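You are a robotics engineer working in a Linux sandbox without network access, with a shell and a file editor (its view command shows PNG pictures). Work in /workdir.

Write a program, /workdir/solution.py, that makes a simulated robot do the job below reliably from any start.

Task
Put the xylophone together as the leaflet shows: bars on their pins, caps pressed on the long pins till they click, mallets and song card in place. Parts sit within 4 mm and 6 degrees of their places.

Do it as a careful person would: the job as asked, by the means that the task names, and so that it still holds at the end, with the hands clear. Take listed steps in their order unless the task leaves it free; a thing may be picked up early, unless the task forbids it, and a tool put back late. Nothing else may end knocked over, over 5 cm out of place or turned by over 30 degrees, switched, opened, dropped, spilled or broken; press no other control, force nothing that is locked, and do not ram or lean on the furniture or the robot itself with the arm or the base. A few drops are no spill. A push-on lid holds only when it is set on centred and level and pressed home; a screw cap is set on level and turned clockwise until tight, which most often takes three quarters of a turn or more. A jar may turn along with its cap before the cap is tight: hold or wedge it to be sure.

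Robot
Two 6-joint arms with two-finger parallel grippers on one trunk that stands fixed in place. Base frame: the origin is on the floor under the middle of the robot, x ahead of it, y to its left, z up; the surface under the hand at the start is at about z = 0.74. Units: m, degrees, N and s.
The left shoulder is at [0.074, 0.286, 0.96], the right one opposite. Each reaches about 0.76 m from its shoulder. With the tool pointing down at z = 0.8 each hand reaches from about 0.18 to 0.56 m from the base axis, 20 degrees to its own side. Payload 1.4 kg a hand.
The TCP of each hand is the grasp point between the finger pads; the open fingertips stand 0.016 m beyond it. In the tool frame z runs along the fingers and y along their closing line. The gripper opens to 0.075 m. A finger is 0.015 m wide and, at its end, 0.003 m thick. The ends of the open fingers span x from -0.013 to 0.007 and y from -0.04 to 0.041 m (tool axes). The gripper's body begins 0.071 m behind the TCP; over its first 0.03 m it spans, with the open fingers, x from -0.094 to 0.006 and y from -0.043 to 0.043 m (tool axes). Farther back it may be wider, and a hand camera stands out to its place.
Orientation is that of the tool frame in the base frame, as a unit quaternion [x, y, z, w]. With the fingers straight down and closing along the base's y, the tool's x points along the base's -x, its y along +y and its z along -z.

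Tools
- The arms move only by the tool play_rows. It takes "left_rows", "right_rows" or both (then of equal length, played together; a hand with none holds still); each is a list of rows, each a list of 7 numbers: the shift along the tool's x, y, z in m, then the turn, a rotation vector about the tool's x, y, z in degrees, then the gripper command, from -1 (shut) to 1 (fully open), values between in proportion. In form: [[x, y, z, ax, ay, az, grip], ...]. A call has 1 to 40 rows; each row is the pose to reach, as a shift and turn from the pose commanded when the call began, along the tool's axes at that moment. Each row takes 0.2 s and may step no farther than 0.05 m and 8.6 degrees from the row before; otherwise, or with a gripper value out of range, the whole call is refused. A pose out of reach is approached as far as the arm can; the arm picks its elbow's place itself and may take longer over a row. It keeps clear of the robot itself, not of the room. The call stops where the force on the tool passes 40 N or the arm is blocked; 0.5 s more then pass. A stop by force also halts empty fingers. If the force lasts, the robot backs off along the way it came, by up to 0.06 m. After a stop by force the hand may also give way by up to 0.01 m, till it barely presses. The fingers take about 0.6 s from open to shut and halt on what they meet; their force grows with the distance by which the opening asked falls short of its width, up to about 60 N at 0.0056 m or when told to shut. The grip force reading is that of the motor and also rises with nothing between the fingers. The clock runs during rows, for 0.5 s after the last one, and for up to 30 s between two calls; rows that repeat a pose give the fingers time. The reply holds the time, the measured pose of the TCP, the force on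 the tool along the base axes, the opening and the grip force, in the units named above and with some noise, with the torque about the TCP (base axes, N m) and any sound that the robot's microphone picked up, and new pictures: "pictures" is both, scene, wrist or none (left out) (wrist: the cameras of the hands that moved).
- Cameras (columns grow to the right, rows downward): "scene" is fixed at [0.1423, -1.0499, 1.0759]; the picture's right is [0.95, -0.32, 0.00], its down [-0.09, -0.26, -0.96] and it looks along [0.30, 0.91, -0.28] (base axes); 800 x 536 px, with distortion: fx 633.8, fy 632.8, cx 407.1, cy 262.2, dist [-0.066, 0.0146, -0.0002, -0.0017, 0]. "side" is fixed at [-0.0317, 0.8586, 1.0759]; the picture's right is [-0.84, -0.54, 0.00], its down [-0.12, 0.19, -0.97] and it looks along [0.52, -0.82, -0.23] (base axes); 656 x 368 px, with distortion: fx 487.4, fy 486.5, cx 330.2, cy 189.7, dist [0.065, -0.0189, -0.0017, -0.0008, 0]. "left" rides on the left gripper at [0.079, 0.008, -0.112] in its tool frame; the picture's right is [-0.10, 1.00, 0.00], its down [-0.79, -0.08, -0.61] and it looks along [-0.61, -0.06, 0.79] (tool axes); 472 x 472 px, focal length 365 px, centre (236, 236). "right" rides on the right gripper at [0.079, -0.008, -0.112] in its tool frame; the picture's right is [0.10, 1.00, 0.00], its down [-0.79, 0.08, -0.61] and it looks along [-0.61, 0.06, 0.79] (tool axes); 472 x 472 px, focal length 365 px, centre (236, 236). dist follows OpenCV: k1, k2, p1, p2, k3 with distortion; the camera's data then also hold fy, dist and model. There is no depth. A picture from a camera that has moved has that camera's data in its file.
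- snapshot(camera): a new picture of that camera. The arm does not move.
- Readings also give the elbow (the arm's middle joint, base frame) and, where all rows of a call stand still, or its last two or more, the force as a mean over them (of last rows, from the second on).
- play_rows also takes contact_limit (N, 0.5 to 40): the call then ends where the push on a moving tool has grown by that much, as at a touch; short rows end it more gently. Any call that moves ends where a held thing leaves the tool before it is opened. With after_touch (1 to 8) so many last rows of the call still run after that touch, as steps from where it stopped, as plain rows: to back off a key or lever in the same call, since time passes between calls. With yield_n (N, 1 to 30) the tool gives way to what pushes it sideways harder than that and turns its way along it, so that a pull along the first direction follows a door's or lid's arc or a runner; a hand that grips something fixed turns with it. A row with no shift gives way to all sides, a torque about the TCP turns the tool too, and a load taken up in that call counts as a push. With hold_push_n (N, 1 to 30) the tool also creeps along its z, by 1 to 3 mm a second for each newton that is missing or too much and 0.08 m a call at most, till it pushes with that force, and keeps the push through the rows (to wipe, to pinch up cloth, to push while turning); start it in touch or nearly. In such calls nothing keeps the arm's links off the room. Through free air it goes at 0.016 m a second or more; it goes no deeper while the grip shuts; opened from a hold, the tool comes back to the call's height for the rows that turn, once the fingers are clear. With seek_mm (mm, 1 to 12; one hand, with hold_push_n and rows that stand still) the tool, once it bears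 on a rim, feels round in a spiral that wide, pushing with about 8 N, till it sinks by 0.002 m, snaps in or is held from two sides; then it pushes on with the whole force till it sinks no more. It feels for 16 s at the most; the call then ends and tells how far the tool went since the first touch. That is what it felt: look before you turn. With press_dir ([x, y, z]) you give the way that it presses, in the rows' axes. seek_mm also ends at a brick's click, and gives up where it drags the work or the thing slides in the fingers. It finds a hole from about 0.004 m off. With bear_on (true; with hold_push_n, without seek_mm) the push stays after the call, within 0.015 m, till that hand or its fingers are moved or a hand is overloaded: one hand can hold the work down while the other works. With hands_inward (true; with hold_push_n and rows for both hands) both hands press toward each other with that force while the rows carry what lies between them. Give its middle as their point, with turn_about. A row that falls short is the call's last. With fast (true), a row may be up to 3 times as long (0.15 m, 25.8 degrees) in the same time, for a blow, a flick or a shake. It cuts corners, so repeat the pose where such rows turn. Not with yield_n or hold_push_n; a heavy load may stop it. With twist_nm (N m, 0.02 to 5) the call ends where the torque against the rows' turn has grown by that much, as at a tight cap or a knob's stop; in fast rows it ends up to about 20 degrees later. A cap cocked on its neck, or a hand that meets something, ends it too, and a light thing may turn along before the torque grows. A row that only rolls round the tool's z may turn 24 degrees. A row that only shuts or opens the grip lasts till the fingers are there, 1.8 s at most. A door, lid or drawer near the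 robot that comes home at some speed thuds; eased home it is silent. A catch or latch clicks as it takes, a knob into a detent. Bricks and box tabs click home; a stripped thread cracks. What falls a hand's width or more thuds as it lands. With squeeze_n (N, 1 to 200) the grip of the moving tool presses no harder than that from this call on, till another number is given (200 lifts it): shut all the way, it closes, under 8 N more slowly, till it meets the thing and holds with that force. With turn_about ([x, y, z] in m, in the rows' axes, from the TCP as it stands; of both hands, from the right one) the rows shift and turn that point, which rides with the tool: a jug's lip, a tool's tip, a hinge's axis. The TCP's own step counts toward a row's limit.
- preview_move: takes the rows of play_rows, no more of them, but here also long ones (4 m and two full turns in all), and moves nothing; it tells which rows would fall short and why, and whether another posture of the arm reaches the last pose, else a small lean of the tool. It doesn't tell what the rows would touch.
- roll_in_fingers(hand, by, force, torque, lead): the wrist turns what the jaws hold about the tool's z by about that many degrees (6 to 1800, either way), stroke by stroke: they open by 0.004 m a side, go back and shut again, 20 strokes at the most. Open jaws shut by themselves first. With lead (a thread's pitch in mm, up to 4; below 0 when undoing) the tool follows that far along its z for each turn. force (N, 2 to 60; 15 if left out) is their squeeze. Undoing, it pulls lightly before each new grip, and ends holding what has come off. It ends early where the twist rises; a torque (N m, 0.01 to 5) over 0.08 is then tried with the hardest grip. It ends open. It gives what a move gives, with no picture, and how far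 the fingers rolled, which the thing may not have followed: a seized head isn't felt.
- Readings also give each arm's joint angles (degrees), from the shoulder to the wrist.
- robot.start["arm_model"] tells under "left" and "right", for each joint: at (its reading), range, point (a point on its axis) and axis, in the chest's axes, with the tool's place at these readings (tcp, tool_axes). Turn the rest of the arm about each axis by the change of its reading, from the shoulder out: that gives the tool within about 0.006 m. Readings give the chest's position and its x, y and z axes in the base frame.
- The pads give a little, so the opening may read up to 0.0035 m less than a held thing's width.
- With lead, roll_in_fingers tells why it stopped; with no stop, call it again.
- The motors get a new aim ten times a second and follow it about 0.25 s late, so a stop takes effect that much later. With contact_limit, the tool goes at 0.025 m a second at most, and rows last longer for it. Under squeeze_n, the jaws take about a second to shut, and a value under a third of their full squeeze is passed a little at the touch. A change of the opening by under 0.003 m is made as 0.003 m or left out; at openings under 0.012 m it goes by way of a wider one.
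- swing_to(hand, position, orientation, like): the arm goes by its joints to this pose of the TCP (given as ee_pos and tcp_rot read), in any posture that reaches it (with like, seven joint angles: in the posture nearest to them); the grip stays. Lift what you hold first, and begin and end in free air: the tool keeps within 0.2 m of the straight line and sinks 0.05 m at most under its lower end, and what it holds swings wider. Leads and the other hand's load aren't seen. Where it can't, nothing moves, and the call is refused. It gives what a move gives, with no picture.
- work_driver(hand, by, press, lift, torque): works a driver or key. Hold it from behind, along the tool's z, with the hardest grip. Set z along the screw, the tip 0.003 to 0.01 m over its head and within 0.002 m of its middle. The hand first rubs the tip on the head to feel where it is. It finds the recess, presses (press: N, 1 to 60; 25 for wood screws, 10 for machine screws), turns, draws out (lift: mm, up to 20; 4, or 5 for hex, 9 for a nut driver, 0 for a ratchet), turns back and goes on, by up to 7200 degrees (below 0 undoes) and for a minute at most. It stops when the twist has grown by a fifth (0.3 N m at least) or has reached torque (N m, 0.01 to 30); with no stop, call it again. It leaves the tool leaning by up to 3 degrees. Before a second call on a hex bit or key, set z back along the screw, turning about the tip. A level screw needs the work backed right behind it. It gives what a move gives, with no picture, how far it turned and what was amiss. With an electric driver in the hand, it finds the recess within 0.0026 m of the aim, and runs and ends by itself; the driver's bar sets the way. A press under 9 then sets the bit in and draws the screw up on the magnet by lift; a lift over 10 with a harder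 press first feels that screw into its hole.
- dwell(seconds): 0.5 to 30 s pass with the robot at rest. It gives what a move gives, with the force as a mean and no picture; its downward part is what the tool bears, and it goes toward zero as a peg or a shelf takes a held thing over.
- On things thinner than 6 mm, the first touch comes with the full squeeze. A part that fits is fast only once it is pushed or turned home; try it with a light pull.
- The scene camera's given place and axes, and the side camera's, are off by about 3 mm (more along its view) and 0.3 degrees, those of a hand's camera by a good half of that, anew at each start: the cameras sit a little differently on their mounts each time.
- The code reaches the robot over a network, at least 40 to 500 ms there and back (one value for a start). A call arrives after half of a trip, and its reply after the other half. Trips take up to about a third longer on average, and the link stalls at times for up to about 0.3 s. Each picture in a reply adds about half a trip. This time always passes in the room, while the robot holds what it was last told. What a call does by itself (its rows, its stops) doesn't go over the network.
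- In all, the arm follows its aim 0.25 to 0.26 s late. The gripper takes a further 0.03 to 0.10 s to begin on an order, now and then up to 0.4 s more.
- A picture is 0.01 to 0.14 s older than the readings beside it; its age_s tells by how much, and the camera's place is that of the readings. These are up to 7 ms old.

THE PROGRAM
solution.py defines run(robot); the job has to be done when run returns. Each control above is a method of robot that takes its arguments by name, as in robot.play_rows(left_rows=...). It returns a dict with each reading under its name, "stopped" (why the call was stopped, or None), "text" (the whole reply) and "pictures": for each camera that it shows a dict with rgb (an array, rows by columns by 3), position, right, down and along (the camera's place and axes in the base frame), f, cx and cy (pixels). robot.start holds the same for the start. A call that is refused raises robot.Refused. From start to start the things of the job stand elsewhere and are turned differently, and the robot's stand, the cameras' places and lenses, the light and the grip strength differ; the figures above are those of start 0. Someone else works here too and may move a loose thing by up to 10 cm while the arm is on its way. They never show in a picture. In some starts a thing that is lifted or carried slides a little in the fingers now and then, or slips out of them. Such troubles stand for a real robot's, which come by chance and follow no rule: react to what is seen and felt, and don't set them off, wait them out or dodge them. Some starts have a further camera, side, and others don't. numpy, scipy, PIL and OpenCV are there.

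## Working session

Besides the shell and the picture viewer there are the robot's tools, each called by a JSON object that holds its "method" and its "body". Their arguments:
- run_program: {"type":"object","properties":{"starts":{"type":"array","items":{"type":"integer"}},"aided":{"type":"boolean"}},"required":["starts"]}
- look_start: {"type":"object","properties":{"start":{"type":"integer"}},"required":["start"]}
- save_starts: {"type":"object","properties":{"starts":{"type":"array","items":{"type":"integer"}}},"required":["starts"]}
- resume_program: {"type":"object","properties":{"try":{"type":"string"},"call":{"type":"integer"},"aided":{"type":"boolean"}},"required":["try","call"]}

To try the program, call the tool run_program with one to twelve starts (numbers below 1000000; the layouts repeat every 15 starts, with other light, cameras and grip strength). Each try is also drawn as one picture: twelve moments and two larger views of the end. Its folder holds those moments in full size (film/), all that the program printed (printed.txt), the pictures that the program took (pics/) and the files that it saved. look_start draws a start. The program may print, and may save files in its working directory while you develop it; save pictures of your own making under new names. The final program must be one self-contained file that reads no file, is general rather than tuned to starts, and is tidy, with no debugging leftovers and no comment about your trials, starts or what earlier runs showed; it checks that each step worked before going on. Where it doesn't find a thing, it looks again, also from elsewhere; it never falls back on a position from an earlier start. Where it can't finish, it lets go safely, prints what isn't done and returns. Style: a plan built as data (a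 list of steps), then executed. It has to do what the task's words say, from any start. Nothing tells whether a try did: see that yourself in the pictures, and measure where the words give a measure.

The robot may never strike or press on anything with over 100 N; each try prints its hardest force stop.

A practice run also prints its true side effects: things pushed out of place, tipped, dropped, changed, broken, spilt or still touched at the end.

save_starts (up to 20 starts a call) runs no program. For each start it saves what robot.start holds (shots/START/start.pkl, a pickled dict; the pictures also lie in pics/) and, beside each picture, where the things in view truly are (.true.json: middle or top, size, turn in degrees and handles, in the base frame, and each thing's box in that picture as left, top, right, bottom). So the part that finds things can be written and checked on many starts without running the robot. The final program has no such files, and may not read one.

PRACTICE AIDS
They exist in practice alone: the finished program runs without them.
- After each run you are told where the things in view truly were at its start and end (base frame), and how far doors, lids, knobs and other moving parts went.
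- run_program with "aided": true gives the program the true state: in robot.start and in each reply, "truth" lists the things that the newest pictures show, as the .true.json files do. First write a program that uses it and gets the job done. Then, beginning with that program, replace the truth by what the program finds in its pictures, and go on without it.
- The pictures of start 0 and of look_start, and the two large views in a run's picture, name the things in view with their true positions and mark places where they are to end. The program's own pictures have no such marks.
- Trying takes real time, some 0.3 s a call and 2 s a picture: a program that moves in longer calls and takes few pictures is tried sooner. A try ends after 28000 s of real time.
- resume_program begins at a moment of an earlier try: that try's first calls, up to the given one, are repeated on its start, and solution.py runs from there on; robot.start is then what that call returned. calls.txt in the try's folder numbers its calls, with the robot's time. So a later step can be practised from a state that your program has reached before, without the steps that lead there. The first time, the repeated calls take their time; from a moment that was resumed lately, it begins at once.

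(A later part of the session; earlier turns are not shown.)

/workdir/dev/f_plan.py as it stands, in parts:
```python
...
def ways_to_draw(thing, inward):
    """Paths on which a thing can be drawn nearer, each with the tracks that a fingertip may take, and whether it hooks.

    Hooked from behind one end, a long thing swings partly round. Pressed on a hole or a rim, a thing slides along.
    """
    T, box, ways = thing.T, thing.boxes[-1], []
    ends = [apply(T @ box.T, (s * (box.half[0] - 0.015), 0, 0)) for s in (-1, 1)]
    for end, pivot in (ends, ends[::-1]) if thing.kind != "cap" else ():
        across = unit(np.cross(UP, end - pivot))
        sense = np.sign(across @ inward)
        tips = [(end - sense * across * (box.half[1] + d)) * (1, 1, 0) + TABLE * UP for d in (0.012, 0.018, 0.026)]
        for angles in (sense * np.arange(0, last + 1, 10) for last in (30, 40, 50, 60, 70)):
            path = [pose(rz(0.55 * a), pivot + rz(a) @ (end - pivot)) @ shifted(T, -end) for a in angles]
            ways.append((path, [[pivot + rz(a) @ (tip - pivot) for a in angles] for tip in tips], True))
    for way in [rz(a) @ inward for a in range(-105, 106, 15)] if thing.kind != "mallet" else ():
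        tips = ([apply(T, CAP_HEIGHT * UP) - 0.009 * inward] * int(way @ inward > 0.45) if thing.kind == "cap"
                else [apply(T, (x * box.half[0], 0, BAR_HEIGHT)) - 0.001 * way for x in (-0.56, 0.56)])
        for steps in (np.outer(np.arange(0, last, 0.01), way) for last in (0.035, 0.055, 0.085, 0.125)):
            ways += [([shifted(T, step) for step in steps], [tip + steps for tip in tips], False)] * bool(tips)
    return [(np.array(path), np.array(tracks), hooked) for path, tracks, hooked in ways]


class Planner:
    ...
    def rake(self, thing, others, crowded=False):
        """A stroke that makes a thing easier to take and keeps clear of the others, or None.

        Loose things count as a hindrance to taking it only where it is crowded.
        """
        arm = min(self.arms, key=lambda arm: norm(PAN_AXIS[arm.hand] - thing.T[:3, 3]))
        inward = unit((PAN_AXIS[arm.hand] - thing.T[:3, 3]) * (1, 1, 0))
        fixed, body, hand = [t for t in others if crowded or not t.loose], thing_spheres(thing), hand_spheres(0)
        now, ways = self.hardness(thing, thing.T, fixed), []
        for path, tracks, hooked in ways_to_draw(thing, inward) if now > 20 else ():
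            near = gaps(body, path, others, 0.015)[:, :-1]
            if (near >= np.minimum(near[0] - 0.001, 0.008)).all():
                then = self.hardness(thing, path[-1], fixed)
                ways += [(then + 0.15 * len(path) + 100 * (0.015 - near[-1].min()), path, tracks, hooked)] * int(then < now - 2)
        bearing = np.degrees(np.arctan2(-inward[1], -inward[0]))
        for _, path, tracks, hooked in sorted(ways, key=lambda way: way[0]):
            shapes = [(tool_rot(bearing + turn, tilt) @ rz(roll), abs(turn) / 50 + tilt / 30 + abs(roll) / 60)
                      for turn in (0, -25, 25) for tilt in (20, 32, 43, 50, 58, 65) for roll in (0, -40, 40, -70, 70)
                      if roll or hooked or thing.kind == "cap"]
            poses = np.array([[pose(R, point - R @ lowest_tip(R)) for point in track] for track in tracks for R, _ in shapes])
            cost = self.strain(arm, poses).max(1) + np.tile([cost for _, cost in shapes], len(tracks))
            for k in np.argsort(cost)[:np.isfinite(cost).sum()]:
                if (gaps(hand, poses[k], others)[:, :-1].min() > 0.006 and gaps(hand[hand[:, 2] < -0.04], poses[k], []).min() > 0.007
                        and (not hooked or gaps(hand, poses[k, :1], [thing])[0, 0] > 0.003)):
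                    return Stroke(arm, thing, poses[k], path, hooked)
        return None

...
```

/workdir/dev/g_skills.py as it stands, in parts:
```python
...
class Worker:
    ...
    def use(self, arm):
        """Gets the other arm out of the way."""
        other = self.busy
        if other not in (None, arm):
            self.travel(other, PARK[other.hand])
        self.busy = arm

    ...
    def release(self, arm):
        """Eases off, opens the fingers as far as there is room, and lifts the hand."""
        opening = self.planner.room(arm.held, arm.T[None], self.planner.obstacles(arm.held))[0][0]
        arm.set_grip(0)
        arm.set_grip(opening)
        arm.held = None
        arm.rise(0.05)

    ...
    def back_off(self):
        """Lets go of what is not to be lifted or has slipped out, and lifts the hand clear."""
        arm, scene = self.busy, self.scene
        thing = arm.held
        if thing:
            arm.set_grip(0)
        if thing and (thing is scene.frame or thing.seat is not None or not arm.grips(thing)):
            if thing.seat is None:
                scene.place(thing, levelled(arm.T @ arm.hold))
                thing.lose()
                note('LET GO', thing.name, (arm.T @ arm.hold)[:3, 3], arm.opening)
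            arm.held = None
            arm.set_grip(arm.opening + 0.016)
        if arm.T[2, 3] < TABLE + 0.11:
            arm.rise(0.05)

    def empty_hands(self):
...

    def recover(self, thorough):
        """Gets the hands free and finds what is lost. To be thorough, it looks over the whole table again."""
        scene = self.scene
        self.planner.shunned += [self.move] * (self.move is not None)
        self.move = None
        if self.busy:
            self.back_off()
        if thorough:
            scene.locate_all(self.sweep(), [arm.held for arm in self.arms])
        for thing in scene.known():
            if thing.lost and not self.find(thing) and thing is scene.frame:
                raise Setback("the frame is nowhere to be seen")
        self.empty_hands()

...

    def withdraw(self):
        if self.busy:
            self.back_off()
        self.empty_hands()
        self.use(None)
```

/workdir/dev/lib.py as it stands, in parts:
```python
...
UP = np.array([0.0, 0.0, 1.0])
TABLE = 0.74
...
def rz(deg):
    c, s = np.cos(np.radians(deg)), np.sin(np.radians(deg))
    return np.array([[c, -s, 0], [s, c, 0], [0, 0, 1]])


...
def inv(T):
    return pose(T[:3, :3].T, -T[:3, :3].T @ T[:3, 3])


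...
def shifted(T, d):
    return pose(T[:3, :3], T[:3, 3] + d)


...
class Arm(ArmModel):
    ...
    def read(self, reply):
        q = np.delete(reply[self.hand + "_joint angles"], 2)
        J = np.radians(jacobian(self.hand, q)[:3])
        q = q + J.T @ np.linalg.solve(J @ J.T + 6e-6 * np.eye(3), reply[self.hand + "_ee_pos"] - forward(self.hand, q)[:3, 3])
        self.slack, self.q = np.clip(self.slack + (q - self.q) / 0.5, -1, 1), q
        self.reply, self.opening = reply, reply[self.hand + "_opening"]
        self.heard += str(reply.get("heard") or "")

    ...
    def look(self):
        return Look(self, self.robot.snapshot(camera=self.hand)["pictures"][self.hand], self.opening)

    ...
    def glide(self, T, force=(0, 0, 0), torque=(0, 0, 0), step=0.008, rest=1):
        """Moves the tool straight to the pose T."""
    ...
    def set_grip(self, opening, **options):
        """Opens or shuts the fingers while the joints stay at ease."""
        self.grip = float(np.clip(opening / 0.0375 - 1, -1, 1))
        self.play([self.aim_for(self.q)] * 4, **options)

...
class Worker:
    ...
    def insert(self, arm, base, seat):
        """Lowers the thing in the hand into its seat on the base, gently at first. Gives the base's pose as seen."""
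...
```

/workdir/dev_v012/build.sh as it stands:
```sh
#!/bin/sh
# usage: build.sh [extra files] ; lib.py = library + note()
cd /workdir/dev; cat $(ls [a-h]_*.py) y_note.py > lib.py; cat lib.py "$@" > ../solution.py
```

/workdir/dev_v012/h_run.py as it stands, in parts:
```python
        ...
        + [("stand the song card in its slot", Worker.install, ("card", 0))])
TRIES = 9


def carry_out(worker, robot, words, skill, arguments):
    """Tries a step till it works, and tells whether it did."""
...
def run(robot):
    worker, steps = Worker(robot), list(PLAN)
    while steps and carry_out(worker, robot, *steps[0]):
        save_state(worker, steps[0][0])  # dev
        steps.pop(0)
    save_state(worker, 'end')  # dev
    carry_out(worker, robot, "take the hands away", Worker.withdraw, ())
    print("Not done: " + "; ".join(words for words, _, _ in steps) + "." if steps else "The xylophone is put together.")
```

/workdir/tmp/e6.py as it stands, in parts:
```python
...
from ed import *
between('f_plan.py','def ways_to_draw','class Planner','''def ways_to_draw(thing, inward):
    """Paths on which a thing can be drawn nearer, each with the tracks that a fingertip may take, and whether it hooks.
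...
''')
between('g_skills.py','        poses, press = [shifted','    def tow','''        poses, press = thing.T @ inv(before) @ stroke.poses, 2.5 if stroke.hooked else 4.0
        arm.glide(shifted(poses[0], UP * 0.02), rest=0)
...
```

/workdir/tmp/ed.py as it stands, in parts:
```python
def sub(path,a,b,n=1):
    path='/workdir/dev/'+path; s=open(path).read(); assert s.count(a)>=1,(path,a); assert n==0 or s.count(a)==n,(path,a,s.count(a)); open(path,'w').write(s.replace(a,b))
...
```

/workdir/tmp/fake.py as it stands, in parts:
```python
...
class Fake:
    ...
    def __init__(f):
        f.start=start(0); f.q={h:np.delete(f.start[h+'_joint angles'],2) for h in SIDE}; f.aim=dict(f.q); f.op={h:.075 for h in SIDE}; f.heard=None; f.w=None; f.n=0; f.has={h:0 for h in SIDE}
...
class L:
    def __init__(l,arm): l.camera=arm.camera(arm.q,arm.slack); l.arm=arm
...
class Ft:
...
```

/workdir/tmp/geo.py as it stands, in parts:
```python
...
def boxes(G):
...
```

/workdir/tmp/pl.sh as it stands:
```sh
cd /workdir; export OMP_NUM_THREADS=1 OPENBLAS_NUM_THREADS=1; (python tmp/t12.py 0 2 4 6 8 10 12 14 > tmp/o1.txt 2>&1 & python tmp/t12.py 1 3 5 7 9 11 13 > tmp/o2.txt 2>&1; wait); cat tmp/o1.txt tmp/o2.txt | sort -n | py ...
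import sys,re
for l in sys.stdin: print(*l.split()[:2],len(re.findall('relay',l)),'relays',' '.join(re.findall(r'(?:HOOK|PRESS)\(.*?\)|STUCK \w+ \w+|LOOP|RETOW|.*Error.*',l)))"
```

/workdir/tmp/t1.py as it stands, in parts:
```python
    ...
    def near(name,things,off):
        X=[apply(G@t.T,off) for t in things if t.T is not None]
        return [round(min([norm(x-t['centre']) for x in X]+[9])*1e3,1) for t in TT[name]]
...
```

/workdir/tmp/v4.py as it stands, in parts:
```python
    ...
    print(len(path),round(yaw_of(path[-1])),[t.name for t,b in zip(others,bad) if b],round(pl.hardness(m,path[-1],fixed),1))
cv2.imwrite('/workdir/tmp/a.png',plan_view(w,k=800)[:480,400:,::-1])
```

```bash
cd /workdir; for f in runs/0*/notes.txt; do grep -a -A14 "STROKE" $f | grep -a "STROKE\|found" | sed "s|^|$(basename $(dirname $f)) |"; done | cut -c1-170 | tail -60
```

```text
012_start46 592 STROKE cap 1 right press [ 0.7453 -0.3861  0.7401] 0 -> [ 0.6712 -0.3559  0.7401] 0
012_start46 615 found cap 1 [ 0.683  -0.3275  0.7401] 0 [85]
012_start47 138 STROKE red bar left hook [0.6948 0.48   0.7401] 107 -> [0.6447 0.4873 0.7401] 57
012_start47 157 found red bar [0.6146 0.4722 0.7402] 90 [271, 171]
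012_start47 173 STROKE red bar left hook [0.6146 0.4722 0.7402] 90 -> [0.5761 0.4863 0.7402] 50
012_start47 189 found red bar [0.5742 0.4831 0.7401] 57 [258, 212]
012_start48 335 STROKE purple bar left hook [0.6678 0.5412 0.7401] 125 -> [0.629  0.5375 0.7401] 65
012_start48 355 found purple bar [0.6128 0.5129 0.74  ] 106 [173, 106]
012_start50 283 STROKE blue bar right hook [ 0.6484 -0.2368  0.7401] 87 -> [ 0.6216 -0.2256  0.7401] 47
012_start50 300 found blue bar [ 0.6106 -0.2317  0.74  ] 69 [232, 173]
012_start51 260 STROKE blue bar right hook [ 0.6642 -0.1901  0.7401] 115 -> [ 0.6473 -0.2041  0.7401] 145
012_start51 276 found blue bar [ 0.6377 -0.2005  0.7401] 129 [216, 108]
012_start52 284 STROKE teal bar left press [0.6392 0.6426 0.74  ] 164 -> [0.5622 0.621  0.74  ] 164
012_start52 306 found teal bar [0.6386 0.6424 0.74  ] 164 [209, 169]
012_start52 306 STROKE teal bar left press [0.6386 0.6424 0.74  ] 164 -> [0.5616 0.6209 0.74  ] 164
012_start52 327 found teal bar [0.6395 0.6427 0.74  ] 164 [199, 162]
012_start52 327 STROKE teal bar left press [0.6395 0.6427 0.74  ] 164 -> [0.5625 0.6212 0.74  ] 164
012_start52 347 found teal bar [0.6388 0.6428 0.74  ] 164 [208, 168]
012_start52 347 STROKE teal bar left press [0.6388 0.6428 0.74  ] 164 -> [0.5618 0.6212 0.74  ] 164
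012_start52 368 found teal bar [0.639 0.643 0.74 ] 164 [223, 181]
012_start52 368 STROKE teal bar left press [0.639 0.643 0.74 ] 164 -> [0.562  0.6215 0.74  ] 164
012_start52 388 found teal bar [0.6391 0.6423 0.74  ] 164 [210, 168]
012_start52 388 STROKE teal bar left press [0.6391 0.6423 0.74  ] 164 -> [0.5621 0.6208 0.74  ] 164
012_start52 408 found teal bar [0.6394 0.6422 0.74  ] 164 [210, 166]
012_start52 408 STROKE teal bar left press [0.6394 0.6422 0.74  ] 164 -> [0.5623 0.6208 0.74  ] 164
012_start52 423 found teal bar [0.6402 0.6426 0.74  ] 164 [186, 149]
012_start52 423 STROKE teal bar left press [0.6402 0.6426 0.74  ] 164 -> [0.5631 0.6211 0.74  ] 164
012_start52 444 found teal bar [0.6281 0.6384 0.7401] 165 [208, 169]
012_start52 444 STROKE teal bar left press [0.6281 0.6384 0.7401] 165 -> [0.5511 0.6167 0.7401] 165
012_start52 464 found teal bar [0.56   0.6207 0.74  ] 167 [199, 159]
012_start54 278 STROKE teal bar left press [0.7467 0.5801 0.74  ] 104 -> [0.6726 0.5499 0.74  ] 104
012_start54 299 found teal bar [0.7478 0.5807 0.7401] 105 [164, 132]
012_start54 299 STROKE teal bar left press [0.7478 0.5807 0.7401] 105 -> [0.6737 0.5504 0.7401] 105
012_start54 320 found teal bar [0.7475 0.5801 0.7401] 105 [162, 131]
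012_start54 320 STROKE teal bar left press [0.7475 0.5801 0.7401] 105 -> [0.6734 0.5499 0.7401] 105
012_start54 341 found teal bar [0.7422 0.5772 0.7401] 102 [171, 131]
012_start54 341 STROKE teal bar left press [0.7422 0.5772 0.7401] 102 -> [0.6681 0.5471 0.7401] 102
012_start54 362 found teal bar [0.7371 0.5744 0.74  ] 99 [167, 130]
012_start54 362 STROKE teal bar left press [0.7371 0.5744 0.74  ] 99 -> [0.6629 0.5444 0.74  ] 99
012_start54 383 found teal bar [0.7323 0.5715 0.7401] 96 [171, 131]
012_start54 383 STROKE teal bar left press [0.7323 0.5715 0.7401] 96 -> [0.6582 0.5416 0.7401] 96
012_start54 404 found teal bar [0.7233 0.5665 0.7401] 91 [155, 120]
012_start54 404 STROKE teal bar left press [0.7233 0.5665 0.7401] 91 -> [0.6439 0.5569 0.7401] 91
012_start54 426 found teal bar [0.6676 0.551  0.74  ] 67 [252, 207]
012_start54 813 STROKE cap 6 right press [ 0.7589 -0.0791  0.7403] 0 -> [ 0.6827 -0.1032  0.7403] 0
012_start54 835 found cap 6 [ 0.6794 -0.1018  0.7402] 0 [84]
012_start55 138 STROKE red bar left hook [0.648  0.6473 0.74  ] 165 -> [0.6512 0.6063 0.74  ] -155
012_start55 154 found red bar [0.6461 0.6118 0.74  ] 12 [223, 196]
012_start55 174 found red bar [0.6335 0.6097 0.7401] -1 [194, 159]
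012_start56 85 STROKE yellow bar left hook [0.5936 0.1951 0.74  ] 85 -> [0.5585 0.1859 0.74  ] 125
012_start56 105 found yellow bar [0.5518 0.1887 0.74  ] 116 [151, 123]
012_start56 174 STROKE orange bar right hook [ 0.7409 -0.3379  0.74  ] 104 -> [ 0.7001 -0.377   0.74  ] 164
012_start56 194 found orange bar [ 0.6786 -0.3765  0.7399] 146 [285, 247]
013_start54 0 STROKE teal bar left press [0.7467 0.5801 0.74  ] 104 -> [0.6976 0.5169 0.74  ] 104
013_start54 23 found teal bar [0.7051 0.5144 0.7401] 95 [191, 73]
013_start54 32 STROKE teal bar left hook [0.7051 0.5144 0.7401] 95 -> [0.6431 0.5597 0.7401] 57
013_start54 53 found teal bar [0.6092 0.5388 0.74  ] 86 [234, 129]
```

```bash
cd /workdir; cat > tmp/q.py <<'E'
import sys; sys.path.insert(0,'/workdir/tmp')
from ed import *
sub('f_plan.py','''    Hooked from behind one end, a long thing swings partly round. Pressed on a hole or a rim, a thing slides along.
    """
    T, box, ways = thing.T, thing.boxes[-1], []
''','''    Hooked from behind one end, a mallet swings round its other end, and a bar partly so.
    Pressed on a hole or a rim, a thing slides along.
    """
    T, box, swing, ways = thing.T, thing.boxes[-1], 1.0 if thing.kind == "mallet" else 0.55, []
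''')
sub('f_plan.py','rz(0.55 * a)','rz(swing * a)')
sub('f_plan.py','''                ways += [(then + 0.15 * len(path) + 100 * (0.015 - near[-1].min()), path, tracks, hooked)] * int(then < now - 2)
''','''                cost = then + 0.15 * len(path) + 100 * (0.015 - near[-1].min()) + 3 * hooked
                ways += [(cost, path, tracks, hooked)] * int(then < now - 2)
''')
E
python tmp/q.py; cd dev; ./build.sh z_log.py; cd ..; sh tmp/pl.sh
```

```text
0 [13s] 6 relays 
1 [10s] 3 relays PRESS(cap 2 [ 0.74 -0.39] 0 n13 tilt58 r)
2 [15s] 5 relays HOOK(red bar [0.7  0.48] 107 n6 tilt50 l)
3 [11s] 5 relays PRESS(purple bar [0.67 0.54] 125 n9 tilt50 l) PRESS(purple bar [0.68 0.46] 125 n13 tilt43 l)
4 [14s] 3 relays RETOW
5 [18s] 4 relays HOOK(blue bar [ 0.65 -0.24] 87 n4 tilt43 r)
6 [16s] 5 relays HOOK(blue bar [ 0.66 -0.19] 115 n4 tilt43 r)
7 [17s] 6 relays PRESS(teal bar [0.64 0.64] 164 n13 tilt43 l)
8 [12s] 6 relays 
9 [18s] 7 relays PRESS(teal bar [0.75 0.58] 104 n9 tilt65 l) PRESS(teal bar [0.7  0.52] 104 n13 tilt50 l) PRESS(teal bar [0.58 0.48] 104 n13 tilt20 l) PRESS(cap 8 [ 0.76 -0.08] -0 n13 tilt65 r)
10 [12s] 4 relays PRESS(red bar [0.65 0.65] 165 n13 tilt50 l)
11 [19s] 5 relays PRESS(yellow bar [0.59 0.2 ] 85 n4 tilt20 l) PRESS(orange bar [ 0.74 -0.34] 104 n13 tilt50 r)
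12 [19s] 7 relays HOOK(mallet 1 [ 0.65 -0.25] -91 n7 tilt43 r)
13 [16s] 5 relays 
14 [13s] 6 relays PRESS(cap 8 [ 0.76 -0.16] -0 n13 tilt65 r)
```

```bash
cd /workdir; cat tmp/fake.py; cat tmp/t1.py; cat tmp/mc.sh; cat dev/y_note.py dev/z_log.py dev/build.sh
```

```text
"""kinematic smoke test of the skills, with stubbed vision and random troubles"""
import sys,time,os; sys.path.insert(0,'/workdir/dev')
from u import *; import lib; from lib import *
os.chdir('/tmp')
s=int(sys.argv[1]); P=float(sys.argv[2]); rng=np.random.default_rng(s)
class Fake:
    class Refused(Exception): pass
    def __init__(f):
        f.start=start(0); f.q={h:np.delete(f.start[h+'_joint angles'],2) for h in SIDE}; f.aim=dict(f.q); f.op={h:.075 for h in SIDE}; f.heard=None; f.w=None; f.n=0; f.has={h:0 for h in SIDE}
    def reply(f,stopped=None):
        r={'stopped':stopped,'text':'','heard':f.heard,'clock':f.n}; f.heard=None; f.n+=1; lib.LOG.append(0)
        for h in SIDE: r[h+'_joint angles']=np.insert(f.q[h],2,0); r[h+'_ee_pos']=forward(h,f.q[h])[:3,3]; r[h+'_opening']=f.op[h]
        return r
    def go(f,h,a):
        assert np.isfinite(a).all(); f.aim[h]=a; fr=FRICTION+0.1*SHOULDER*np.abs(gravity_torque(h,a)); f.q[h]=np.clip(f.q[h],a+DROOP-fr,a+DROOP+fr)
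    def swing_to(f,hand,position,orientation,like): f.go(hand,np.delete(like,2)); return f.reply()
    def play_rows(f,left_rows=None,right_rows=None,**kw):
        h='left' if left_rows else 'right'; rows=np.array(left_rows or right_rows); T0=forward(h,f.aim[h])
        d=np.diff(np.r_[np.zeros((1,7)),rows],axis=0); assert norm(d[:,:3]).max()<.05 and len(rows)<=40 and np.abs(rows[:,6]).max()<=1
        for r in rows: f.go(h,inverse(h,T0@step6(np.r_[r[:3],np.radians(r[3:6])])))
        if 'squeeze_n' in kw: f.has[h]=WIDTH[f.w.move.thing.kind]*(rng.random()>P*3)
        if rows[-1,6]>-1: f.has[h]=0
        stop=None
        if f.has[h] and 'squeeze_n' not in kw and rng.random()<P: f.has[h]=0; stop='slipped'
        f.op[h]=max(f.has[h],.0375*(rows[-1,6]+1)); return f.reply(stop)
F=Fake()
class L:
    def __init__(l,arm): l.camera=arm.camera(arm.q,arm.slack); l.arm=arm
Arm.look=lambda a:L(a)
af=Arm.aim_for
def aim_for(a,q,way=0.0,force=(0,0,0),torque=(0,0,0)):
    if force[2]<-15 and sys._getframe(1).f_code.co_name!='can_press' and rng.random()>.3: F.heard='snap'
    return af(a,q,way,force if sys._getframe(1).f_code.co_name=='can_press' else (0,0,0))
Arm.aim_for=aim_for
class Ft:
    def __init__(f,T,sh=.9): f.T,f.share,f.seen,f.by_colour,f.fine=T,sh,50,True,(1,1)
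lib.recognise=lambda look,t,T,sp,o=():None if rng.random()<P*2 else Ft(T)
lib.fit_thing=lambda look,t,T,*a:None if rng.random()<P/3 else Ft(T)
sc0,arms0=world(s); TR={t.name:t.T for t in sc0.things}
def locate(sc,t,looks,tops=None):
    T=t.T
    if T is None or t.kind not in('frame','fixture') and (footprint(t)&footprint(sc.frame,.02)).any() or t.kind=='card': T=TR[t.name]
    if t.kind=='mallet': T=sc.rested(t,T)
    sc.place(t,T); t.lost=False; t.score=[]; return True
Scene.locate=locate
def sketch(sc,arms,looks):
    for a,b in zip(arms,arms0): a.errors=b.errors
    for t in sc.things: t.T=TR[t.name]; t.lost=False
Scene.sketch=sketch; Scene.calibrate_finely=lambda *a:None
W=Worker.__init__
def init(w,r): W(w,r); F.w=w
Worker.__init__=init
lib.save_state=lambda *a:None
t0=time.time(); open('notes.txt','w'); lib.run(F); print(s,F.n,round(time.time()-t0))
import sys,time; sys.path.insert(0,'/workdir/dev')
from u import *; from lib import *
for s in map(int,sys.argv[1:]):
    t0=time.time(); arms,looks=survey(s); A=list(arms.values()); TT=tru(s); sc=Scene(); sc.sketch(A,looks); sc.calibrate_finely(A,looks); sc.locate_all(looks)
    ok=[b for b in sc.bars+[sc.frame] if b.T is not None]
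    P=np.array([b.T[:2,3] for b in ok]); Q=np.array([TT[b.name][:2,3] for b in ok]); c=lambda X:(X-X.mean(0))@[1,1j]
    G=flat(*Q.mean(0),np.degrees(np.angle((c(Q)*c(P).conj()).sum())),0)@flat(*-P.mean(0),0,0)
    e=np.array([np.r_[(G@b.T-TT[b.name])[:2,3]*1000,wrap(yaw_of(G@b.T)-yaw_of(TT[b.name]),180)] for b in ok])
    def near(name,things,off):
        X=[apply(G@t.T,off) for t in things if t.T is not None]
        return [round(min([norm(x-t['centre']) for x in X]+[9])*1e3,1) for t in TT[name]]
    print(s,round(time.time()-t0),'gauge',(G[:2,3]*1e3).round(),round(yaw_of(G),1),'bars',abs(e).max(0).round(1),'caps',np.array(near('pin cap',sc.caps,(0,0,.007))),'mal',np.array(near('xylophone mallet',sc.mallets,(-.0665,0,0))),'card',near('song card',[sc.card],(0,0,.035))[0],'missing',[t.name for t in sc.things if t.T is None])
    cv2.imwrite(f'/workdir/tmp/top{s}.png',topdraw(sc,looks)[...,::-1])
    pickle.dump(({h:(a.errors,a.balance) for h,a in arms.items()},{t.name:t.T for t in sc.things},G),open(f'/workdir/tmp/sc{s}.pkl','wb'))
cd /workdir; export OMP_NUM_THREADS=1 OPENBLAS_NUM_THREADS=1; (python3 tmp/mc.py $(seq $1 2 $2) > tmp/o1.txt 2>&1 &  python3 tmp/mc.py $(seq $(($1+1)) 2 $2) > tmp/o2.txt 2>&1; wait); cat tmp/o1.txt tmp/o2.txt | grep -c .;  cat tmp/o1.txt tmp/o2.txt | grep "STUCK\|LOOP\|Error\|File"

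LOG, NOTE = [], []
def note(*a):
    a = [str(x) if isinstance(x, Exception) else x for x in a]; NOTE.append((len(LOG) - 1, *a))
    if LOG and a[0] != 'state':
        with open('notes.txt', 'a') as f: f.write(f'{len(LOG) - 1} ' + ' '.join(map(str, a)) + '\n')
np.set_printoptions(precision=4, suppress=True, linewidth=170)
def save_state(w, tag='', *more):
    import pickle, copy
    robot = w.arms[0].robot
    for a in w.arms: a.robot = None
    note('saved', tag, round(max(a.reply.get('clock', 0) for a in w.arms)))
    d = {'arms': [{k: v for k, v in a.__dict__.items() if k not in ('reply', 'held')} | {'held': a.held and a.held.name} for a in w.arms],
         'things': {t.name: (t.T, t.seat, t.lost) for t in w.scene.things}, 'busy': w.busy and w.busy.hand, 'extra': {k: v for k, v in w.__dict__.items() if k not in ('arms', 'scene', 'planner', 'busy', 'move')}}
    pickle.dump(d, open(f'state_{len(LOG) - 1}.pkl', 'wb'))
    for a in w.arms: a.robot = robot
def load_state(w, d):
    robot = w.arms[0].robot; by = {t.name: t for t in w.scene.things}
    for a, v in zip(w.arms, d['arms']):
        a.__dict__.update(v); a.robot = robot; a.held = by.get(v['held'])
        if d['busy'] == a.hand: w.busy = a
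    for n, v in d['things'].items(): by[n].T, by[n].seat, by[n].lost = v[0], v[1], v[2] if isinstance(v[2], bool) else v[0] is None
    w.__dict__.update(d['extra'])
def resume(robot, path):
    import pickle
    w = Worker(robot); load_state(w, pickle.load(open('/workdir/runs/' + path + '.pkl', 'rb'))); return w


# ---- development only
import pickle, time, gzip
class Logged:
    def __init__(s, robot):
        s.robot, s.start, s.Refused, s.log = robot, robot.start, robot.Refused, LOG
        s.keep('start', {}, robot.start)
    def keep(s, name, kw, r):
        r = dict(r); r['pictures'] = {c: {k: v for k, v in p.items() if k != 'rgb'} for c, p in (r.get('pictures') or {}).items()}
        t = r.get('text', ''); r['text'] = '\n'.join(l for l in t.split('\n') if not l.startswith(('left_', 'right_', 'chest', 'clock')) and 'joints allow' not in l)
        kw = {k: np.float32(v) if k.endswith('_rows') else v for k, v in kw.items()}
        s.log.append((name, kw, r, time.process_time()))
        if r.get('stopped') or (r.get('heard') and r['heard'] != 'snap'): note('EVENT', r.get('stopped'), r.get('heard'))
    def __getattr__(s, name):
        def call(**kw):
            r = getattr(s.robot, name)(**kw); s.keep(name, kw, r); return r
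        return call
_run, _print, _fit = run, print, fit_thing
def print(*a):
    if not str(a[0]).startswith('Setback'): _print(str(a[0])[:100])
def fit_thing(look, thing, T, spread, reaches=(10, 5, 3), others=(), by_colour=True):
    if reaches in ((14, 7, 4, 3), (10, 5, 3, 2)) or thing.kind == 'cap' and reaches == (14, 7, 3, 2):
        NOTE.append((len(LOG) - 1, 'fit', thing.name, T, spread, {o.name: o.T for o in others}, look.camera, look.q, look.slack))
    return _fit(look, thing, T, spread, reaches, others, by_colour)
def run(robot):
    R = Logged(robot)
    try: _run(R)
    except Exception:
        import traceback; note('CRASH', traceback.format_exc()); _print('CRASH', traceback.format_exc()[-300:])
    finally:
        with gzip.open('log.pkl.gz', 'wb') as f: pickle.dump((R.log, NOTE), f)
#!/bin/sh
# usage: build.sh [extra files] ; lib.py = library + note()
cd /workdir/dev; cat $(ls [a-h]_*.py) y_note.py > lib.py; cat lib.py "$@" > ../solution.py
```

```bash
cd /workdir; cat > tmp/q.py <<'E'
import sys; sys.path.insert(0,'/workdir/tmp')
from ed import *
sub('g_skills.py','''        arm, scene = self.busy, self.scene
        thing = arm.held
        if thing:
            arm.set_grip(0)
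''','''        arm, scene = self.busy or self.arms[0], self.scene
        thing = arm.held
        if not arm.in_step:
            arm.swing(arm.q)
        if thing:
            arm.set_grip(0)
''') if 0 else None
sub('g_skills.py','''        arm, scene = self.busy, self.scene
        thing = arm.held
''','''        arm, scene = self.busy or self.arms[0], self.scene
        thing = arm.held
''')
sub('g_skills.py','''        if self.busy:
            self.back_off()
        if thorough:''','''        self.back_off()
        if thorough:''')
sub('g_skills.py','''    def recover(self, thorough):''','''    def lay_down(self):
        """The last resort for a thing in a hand: it is lowered till it rests on what is under it, and let go."""
        for arm in filter(lambda arm: arm.held, self.arms):
            goal = arm.T
            while goal[2, 3] > TABLE and (arm.T - goal)[2, 3] < 0.008:
                goal = shifted(goal, -0.005 * UP)
                arm.glide(goal, step=0.005, rest=0)
            self.release(arm)

    def park(self):
        self.use(None)

    def recover(self, thorough):''')
sub('g_skills.py','''

    def withdraw(self):
        if self.busy:
            self.back_off()
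        self.empty_hands()
        self.use(None)
''','\n')
sub('h_run.py','''TRIES = 9
''','''# Each of these is tried at the end, whatever became of the one before.
LEAVING = [Worker.back_off, Worker.empty_hands, Worker.back_off, Worker.lay_down, Worker.park, Worker.back_off, Worker.park]
TRIES = 9
''')
sub('h_run.py','''    carry_out(worker, robot, "take the hands away", Worker.withdraw, ())
''','''    for skill in LEAVING:
        with suppress(Setback, robot.Refused):
            skill(worker)
''')
E
python tmp/q.py; cd dev; ./build.sh z_log.py; cd ..; cat dev/c_vision.py | sed -n 1,463p | grep -n "^def \|^class \|    def " ; sed -n '/^def recognise/,/^def /p' dev/c_vision.py; sed -n 1,60p dev/b_things.py
```

```text
12:def ramp(x, low, high):
16:def hue_and_saturation(rgb):
21:def likeness(hue, saturation, material):
26:def finger_hulls(opening):
36:class Look:
39:    def __init__(self, arm, picture, opening):
54:    def rgb(self):
57:    def pixels(self, X):
60:    def project(self, points):
63:    def on_plane(self, uv, z):
67:    def paint(self, mask, X):
71:    def covered(self, things):
81:    def clear(self, uv, mask, border=4):
86:    def table_pixels(self):
92:    def table_level(self):
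96:    def sample(self, uv):
102:def find_edges(look, uv, normal, reach, material, mask):
132:def contrast(look, uv, normal):
138:def find_contrast(look, uv, normal, reach):
148:def hidden(points, eye, boxes):
157:class Fit:
163:    def __init__(self, look, thing, in_camera, information, seen, expected, surprise):
169:def project_outline(look, outline, Z):
180:def visible(look, thing, outline, Z, others, mask):
193:def match_outline(look, thing, outline, Z, reach, others, mask):
203:def best_pose(look, points, normal, Z, covariance):
215:def fit_thing(look, thing, T, spread, reaches=(10, 5, 3), others=(), by_colour=True):
256:def recognise(look, thing, T, spread, others=()):
271:def from_above(look, height):
282:class TopView:
285:    def __init__(self, looks, height):
294:    def average(self, like):
299:    def of(self, *materials):
304:def footprint(thing, grow=0.0, T=None):
313:def search_shape(layers, angles, allowed=None, count=1):
338:def cap_evidence(looks, height=0.012):
366:class ArmModel:
369:    def __init__(self, hand):
373:    def foot(self):
376:    def bend(self, q, slack):
380:    def tool(self, q, slack=0.0):
383:    def camera(self, q, slack=0.0):
386:    def mount(self):
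389:    def camera_slopes(self, q, slack):
396:    def angles(self, T, slack=0.0):
404:def fit_weight(fit):
410:def calibrate(arms, fits):
438:def balance_colours(arm, looks):
444:def first_bar_fits(look, bars):
def recognise(look, thing, T, spread, others=()):
    """The better fit, by colour or by contrast, of a thing close to the camera; None if it isn't near T."""
    fits = [fit_thing(look, thing, T, spread, (14, 7, 3, 2), others, False)]
    if thing.kind != "cap":
        fits.append(fit_thing(look, thing, T, spread, (14, 7, 4, 3), others))
    return max((fit for fit in fits if fit and fit.share > 0.5), default=None,
               key=lambda fit: fit.share - min(0.015 * fit.surprise, 0.15))


# ----------------------------------------------------------------------------- the table from above

CELL, GRID_ORIGIN, GRID_SHAPE = 0.003, np.array([0.15, -0.75]), (550, 250)
CELLS = GRID_ORIGIN + CELL * np.stack(np.meshgrid(np.arange(GRID_SHAPE[1]), np.arange(GRID_SHAPE[0])), -1)


def from_above(look, height):

# ----------------------------------------------------------------------------- the things and their shapes

COLOURS = ["red", "orange", "yellow", "green", "teal", "blue", "purple", "pink"]
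BAR_WIDTH, BAR_HEIGHT, HOLE_RADIUS = 0.024, 0.011, 0.0034
CAP_RADIUS, CAP_CROWN, CAP_SHOULDER, CAP_HEIGHT = 0.0075, 0.0052, 0.0108, 0.014
BALL_RADIUS, HANDLE_RADIUS, HANDLE_END, MALLET_BALANCE = 0.0107, 0.006, -0.1433, -0.055
CARD_HALF = np.array([0.05, 0.002, 0.035])
BOARD_TOP, FELT_TOP, SHORT_PIN_TOP, LONG_PIN_TOP, CAP_SEAT = 0.0138, 0.0357, 0.049, 0.058, 0.049
BARS_V, CRADLES_U, CRADLES_V, CRADLE_FLOOR = 0.015, (-0.126, -0.03, 0.03, 0.126), -0.0937, 0.0238
SLOT, BALL_U = np.array([0.0805, 0.1053, BOARD_TOP]), 0.1525


def bar_length(i):
    return 0.150 - 0.007 * i


def pin_place(i, long):
    """Where pin i stands on the frame. The frame's x runs from the red bar to the pink one."""
    return np.array([-0.14 + 0.04 * i, BARS_V + (0.28 if long else -0.28) * bar_length(i),
                     LONG_PIN_TOP if long else SHORT_PIN_TOP])


class Box:
    def __init__(self, centre, half, yaw=0.0):
        self.T, self.half = pose(rz(yaw), centre), np.array(half, float)
        self.corners = apply(self.T, self.half * [(x, y, z) for x in (-1, 1) for y in (-1, 1) for z in (-1, 1)])

    def distance(self, points):
        """Signed distance of points, which are given in the axes of the box's thing."""
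        d = np.abs((points - self.T[:3, 3]) @ self.T[:3, :3]) - self.half
        return norm(np.maximum(d, 0)) + np.minimum(d.max(-1), 0)


def box_edges(box, spacing=0.003):
    """Points on a box's edges, each with the edge's run and the normals of the two faces that meet there."""
    rows, R = [], box.T[:3, :3].T
    for a in range(3):
        n = int(2 * box.half[a] / spacing + 0.5)
        for t in (np.arange(n) * 2 + 1) / max(n, 1) - 1:
            rows += [(box.T[:3, 3] + t * box.half[a] * R[a] + b * box.half[a - 1] + c * box.half[a - 2], R[a], b, c)
                     for b in (-R[a - 1], R[a - 1]) for c in (-R[a - 2], R[a - 2])]
    return rows


def round_edges(profile, centre=(0, 0, 0), count=24, sides=()):
    """The same for an upright turned shape. The profile runs over its faces, as radius and height.

    sides are further points of the profile, on upright faces, that show where these turn away from the eye.
    """
    profile, rows = np.array([(r, 0, z) for r, z in profile]), []
    normals = np.cross((0, 1, 0), unit(np.diff(profile, axis=0)))
    for angle in np.arange(count) * 360 / count:
        R, before, after = rz(angle), rz(angle - 180 / count), rz(angle + 180 / count)
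        rows += [(centre + R @ p, R[:, 1], R @ b, R @ c) for p, b, c in zip(profile[1:], normals, normals[1:])]
        rows += [(centre + R @ (r, 0, z), UP, before[:, 0], after[:, 0]) for r, z in sides]
    return rows


class Outline:
```

```bash
cd /workdir; cat > tmp/q.py <<'E'
s=open('/workdir/tmp/fake.py').read()
s=s.replace("""    def __init__(f,T,sh=.9): f.T,f.share,f.seen,f.by_colour,f.fine=T,sh,50,True,(1,1)
lib.recognise=lambda look,t,T,sp,o=():None if rng.random()<P*2 else Ft(T)
lib.fit_thing=lambda look,t,T,*a:None if rng.random()<P/3 else Ft(T)
""","""    def __init__(f,look,T,sh=.9): f.T,f.share,f.seen,f.by_colour,f.fine,f.in_camera=T,sh,50,True,(1,1),inv(look.camera)@T
lib.recognise=lambda look,t,T,sp,o=():None if rng.random()<P*2 else Ft(look,T)
lib.fit_thing=lambda look,t,T,*a:None if rng.random()<P/3 else Ft(look,T)
lib.fuse=lambda start,spread,fits,T:T
""")
open('/workdir/tmp/fake.py','w').write(s)
E
python tmp/q.py; export OMP_NUM_THREADS=1 OPENBLAS_NUM_THREADS=1; (timeout 500 python tmp/fake.py 12 0 2>&1 | tail -12 ; timeout 250 python tmp/fake.py 4 0.004 2>&1 | tail -22) > tmp/o1.txt & (python tmp/t1.py 0 3 5 9 12 13 14 2>&1 | cut -c1-260) > tmp/o2.txt; wait; cat tmp/o1.txt tmp/o2.txt
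```

```text
The xylophone is put together.
12 525 24
Setback: the cap 7 does not click.
The xylophone is put together.
4 513 19
0 25 gauge [2. 1.] 0.2 bars [1.2 1.2 0.5] caps [0.7 1.  0.5 0.7] mal [1.7 0.9] card 1.1 missing []
3 25 gauge [ 1. -1.] 0.2 bars [1.1 2.4 0.4] caps [0.9 1.8 1.4 3.2] mal [1.6 1.6] card 1.1 missing []
5 24 gauge [ 4. -0.] -0.1 bars [1.1 2.  0.5] caps [1.2 2.3 1.4 1.6] mal [1.8 1.2] card 2.0 missing []
9 30 gauge [-3. -1.] 0.5 bars [0.8 0.9 0.6] caps [1.8 0.4 1.1 2. ] mal [2.1 0.4] card 0.7 missing []
12 29 gauge [-6. -0.] 0.1 bars [0.6 1.2 0.7] caps [0.6 0.6 0.3 0.3] mal [0.9 0.9] card 1.5 missing []
13 29 gauge [7. 2.] 0.2 bars [0.8 1.5 0.4] caps [0.9 1.  1.  1.2] mal [1.5 0.9] card 2.1 missing []
14 28 gauge [-14.   1.] 0.2 bars [1.2 1.9 0.5] caps [1.4 1.3 1.8 0.3] mal [1.3 1.4] card 1.1 missing []
```

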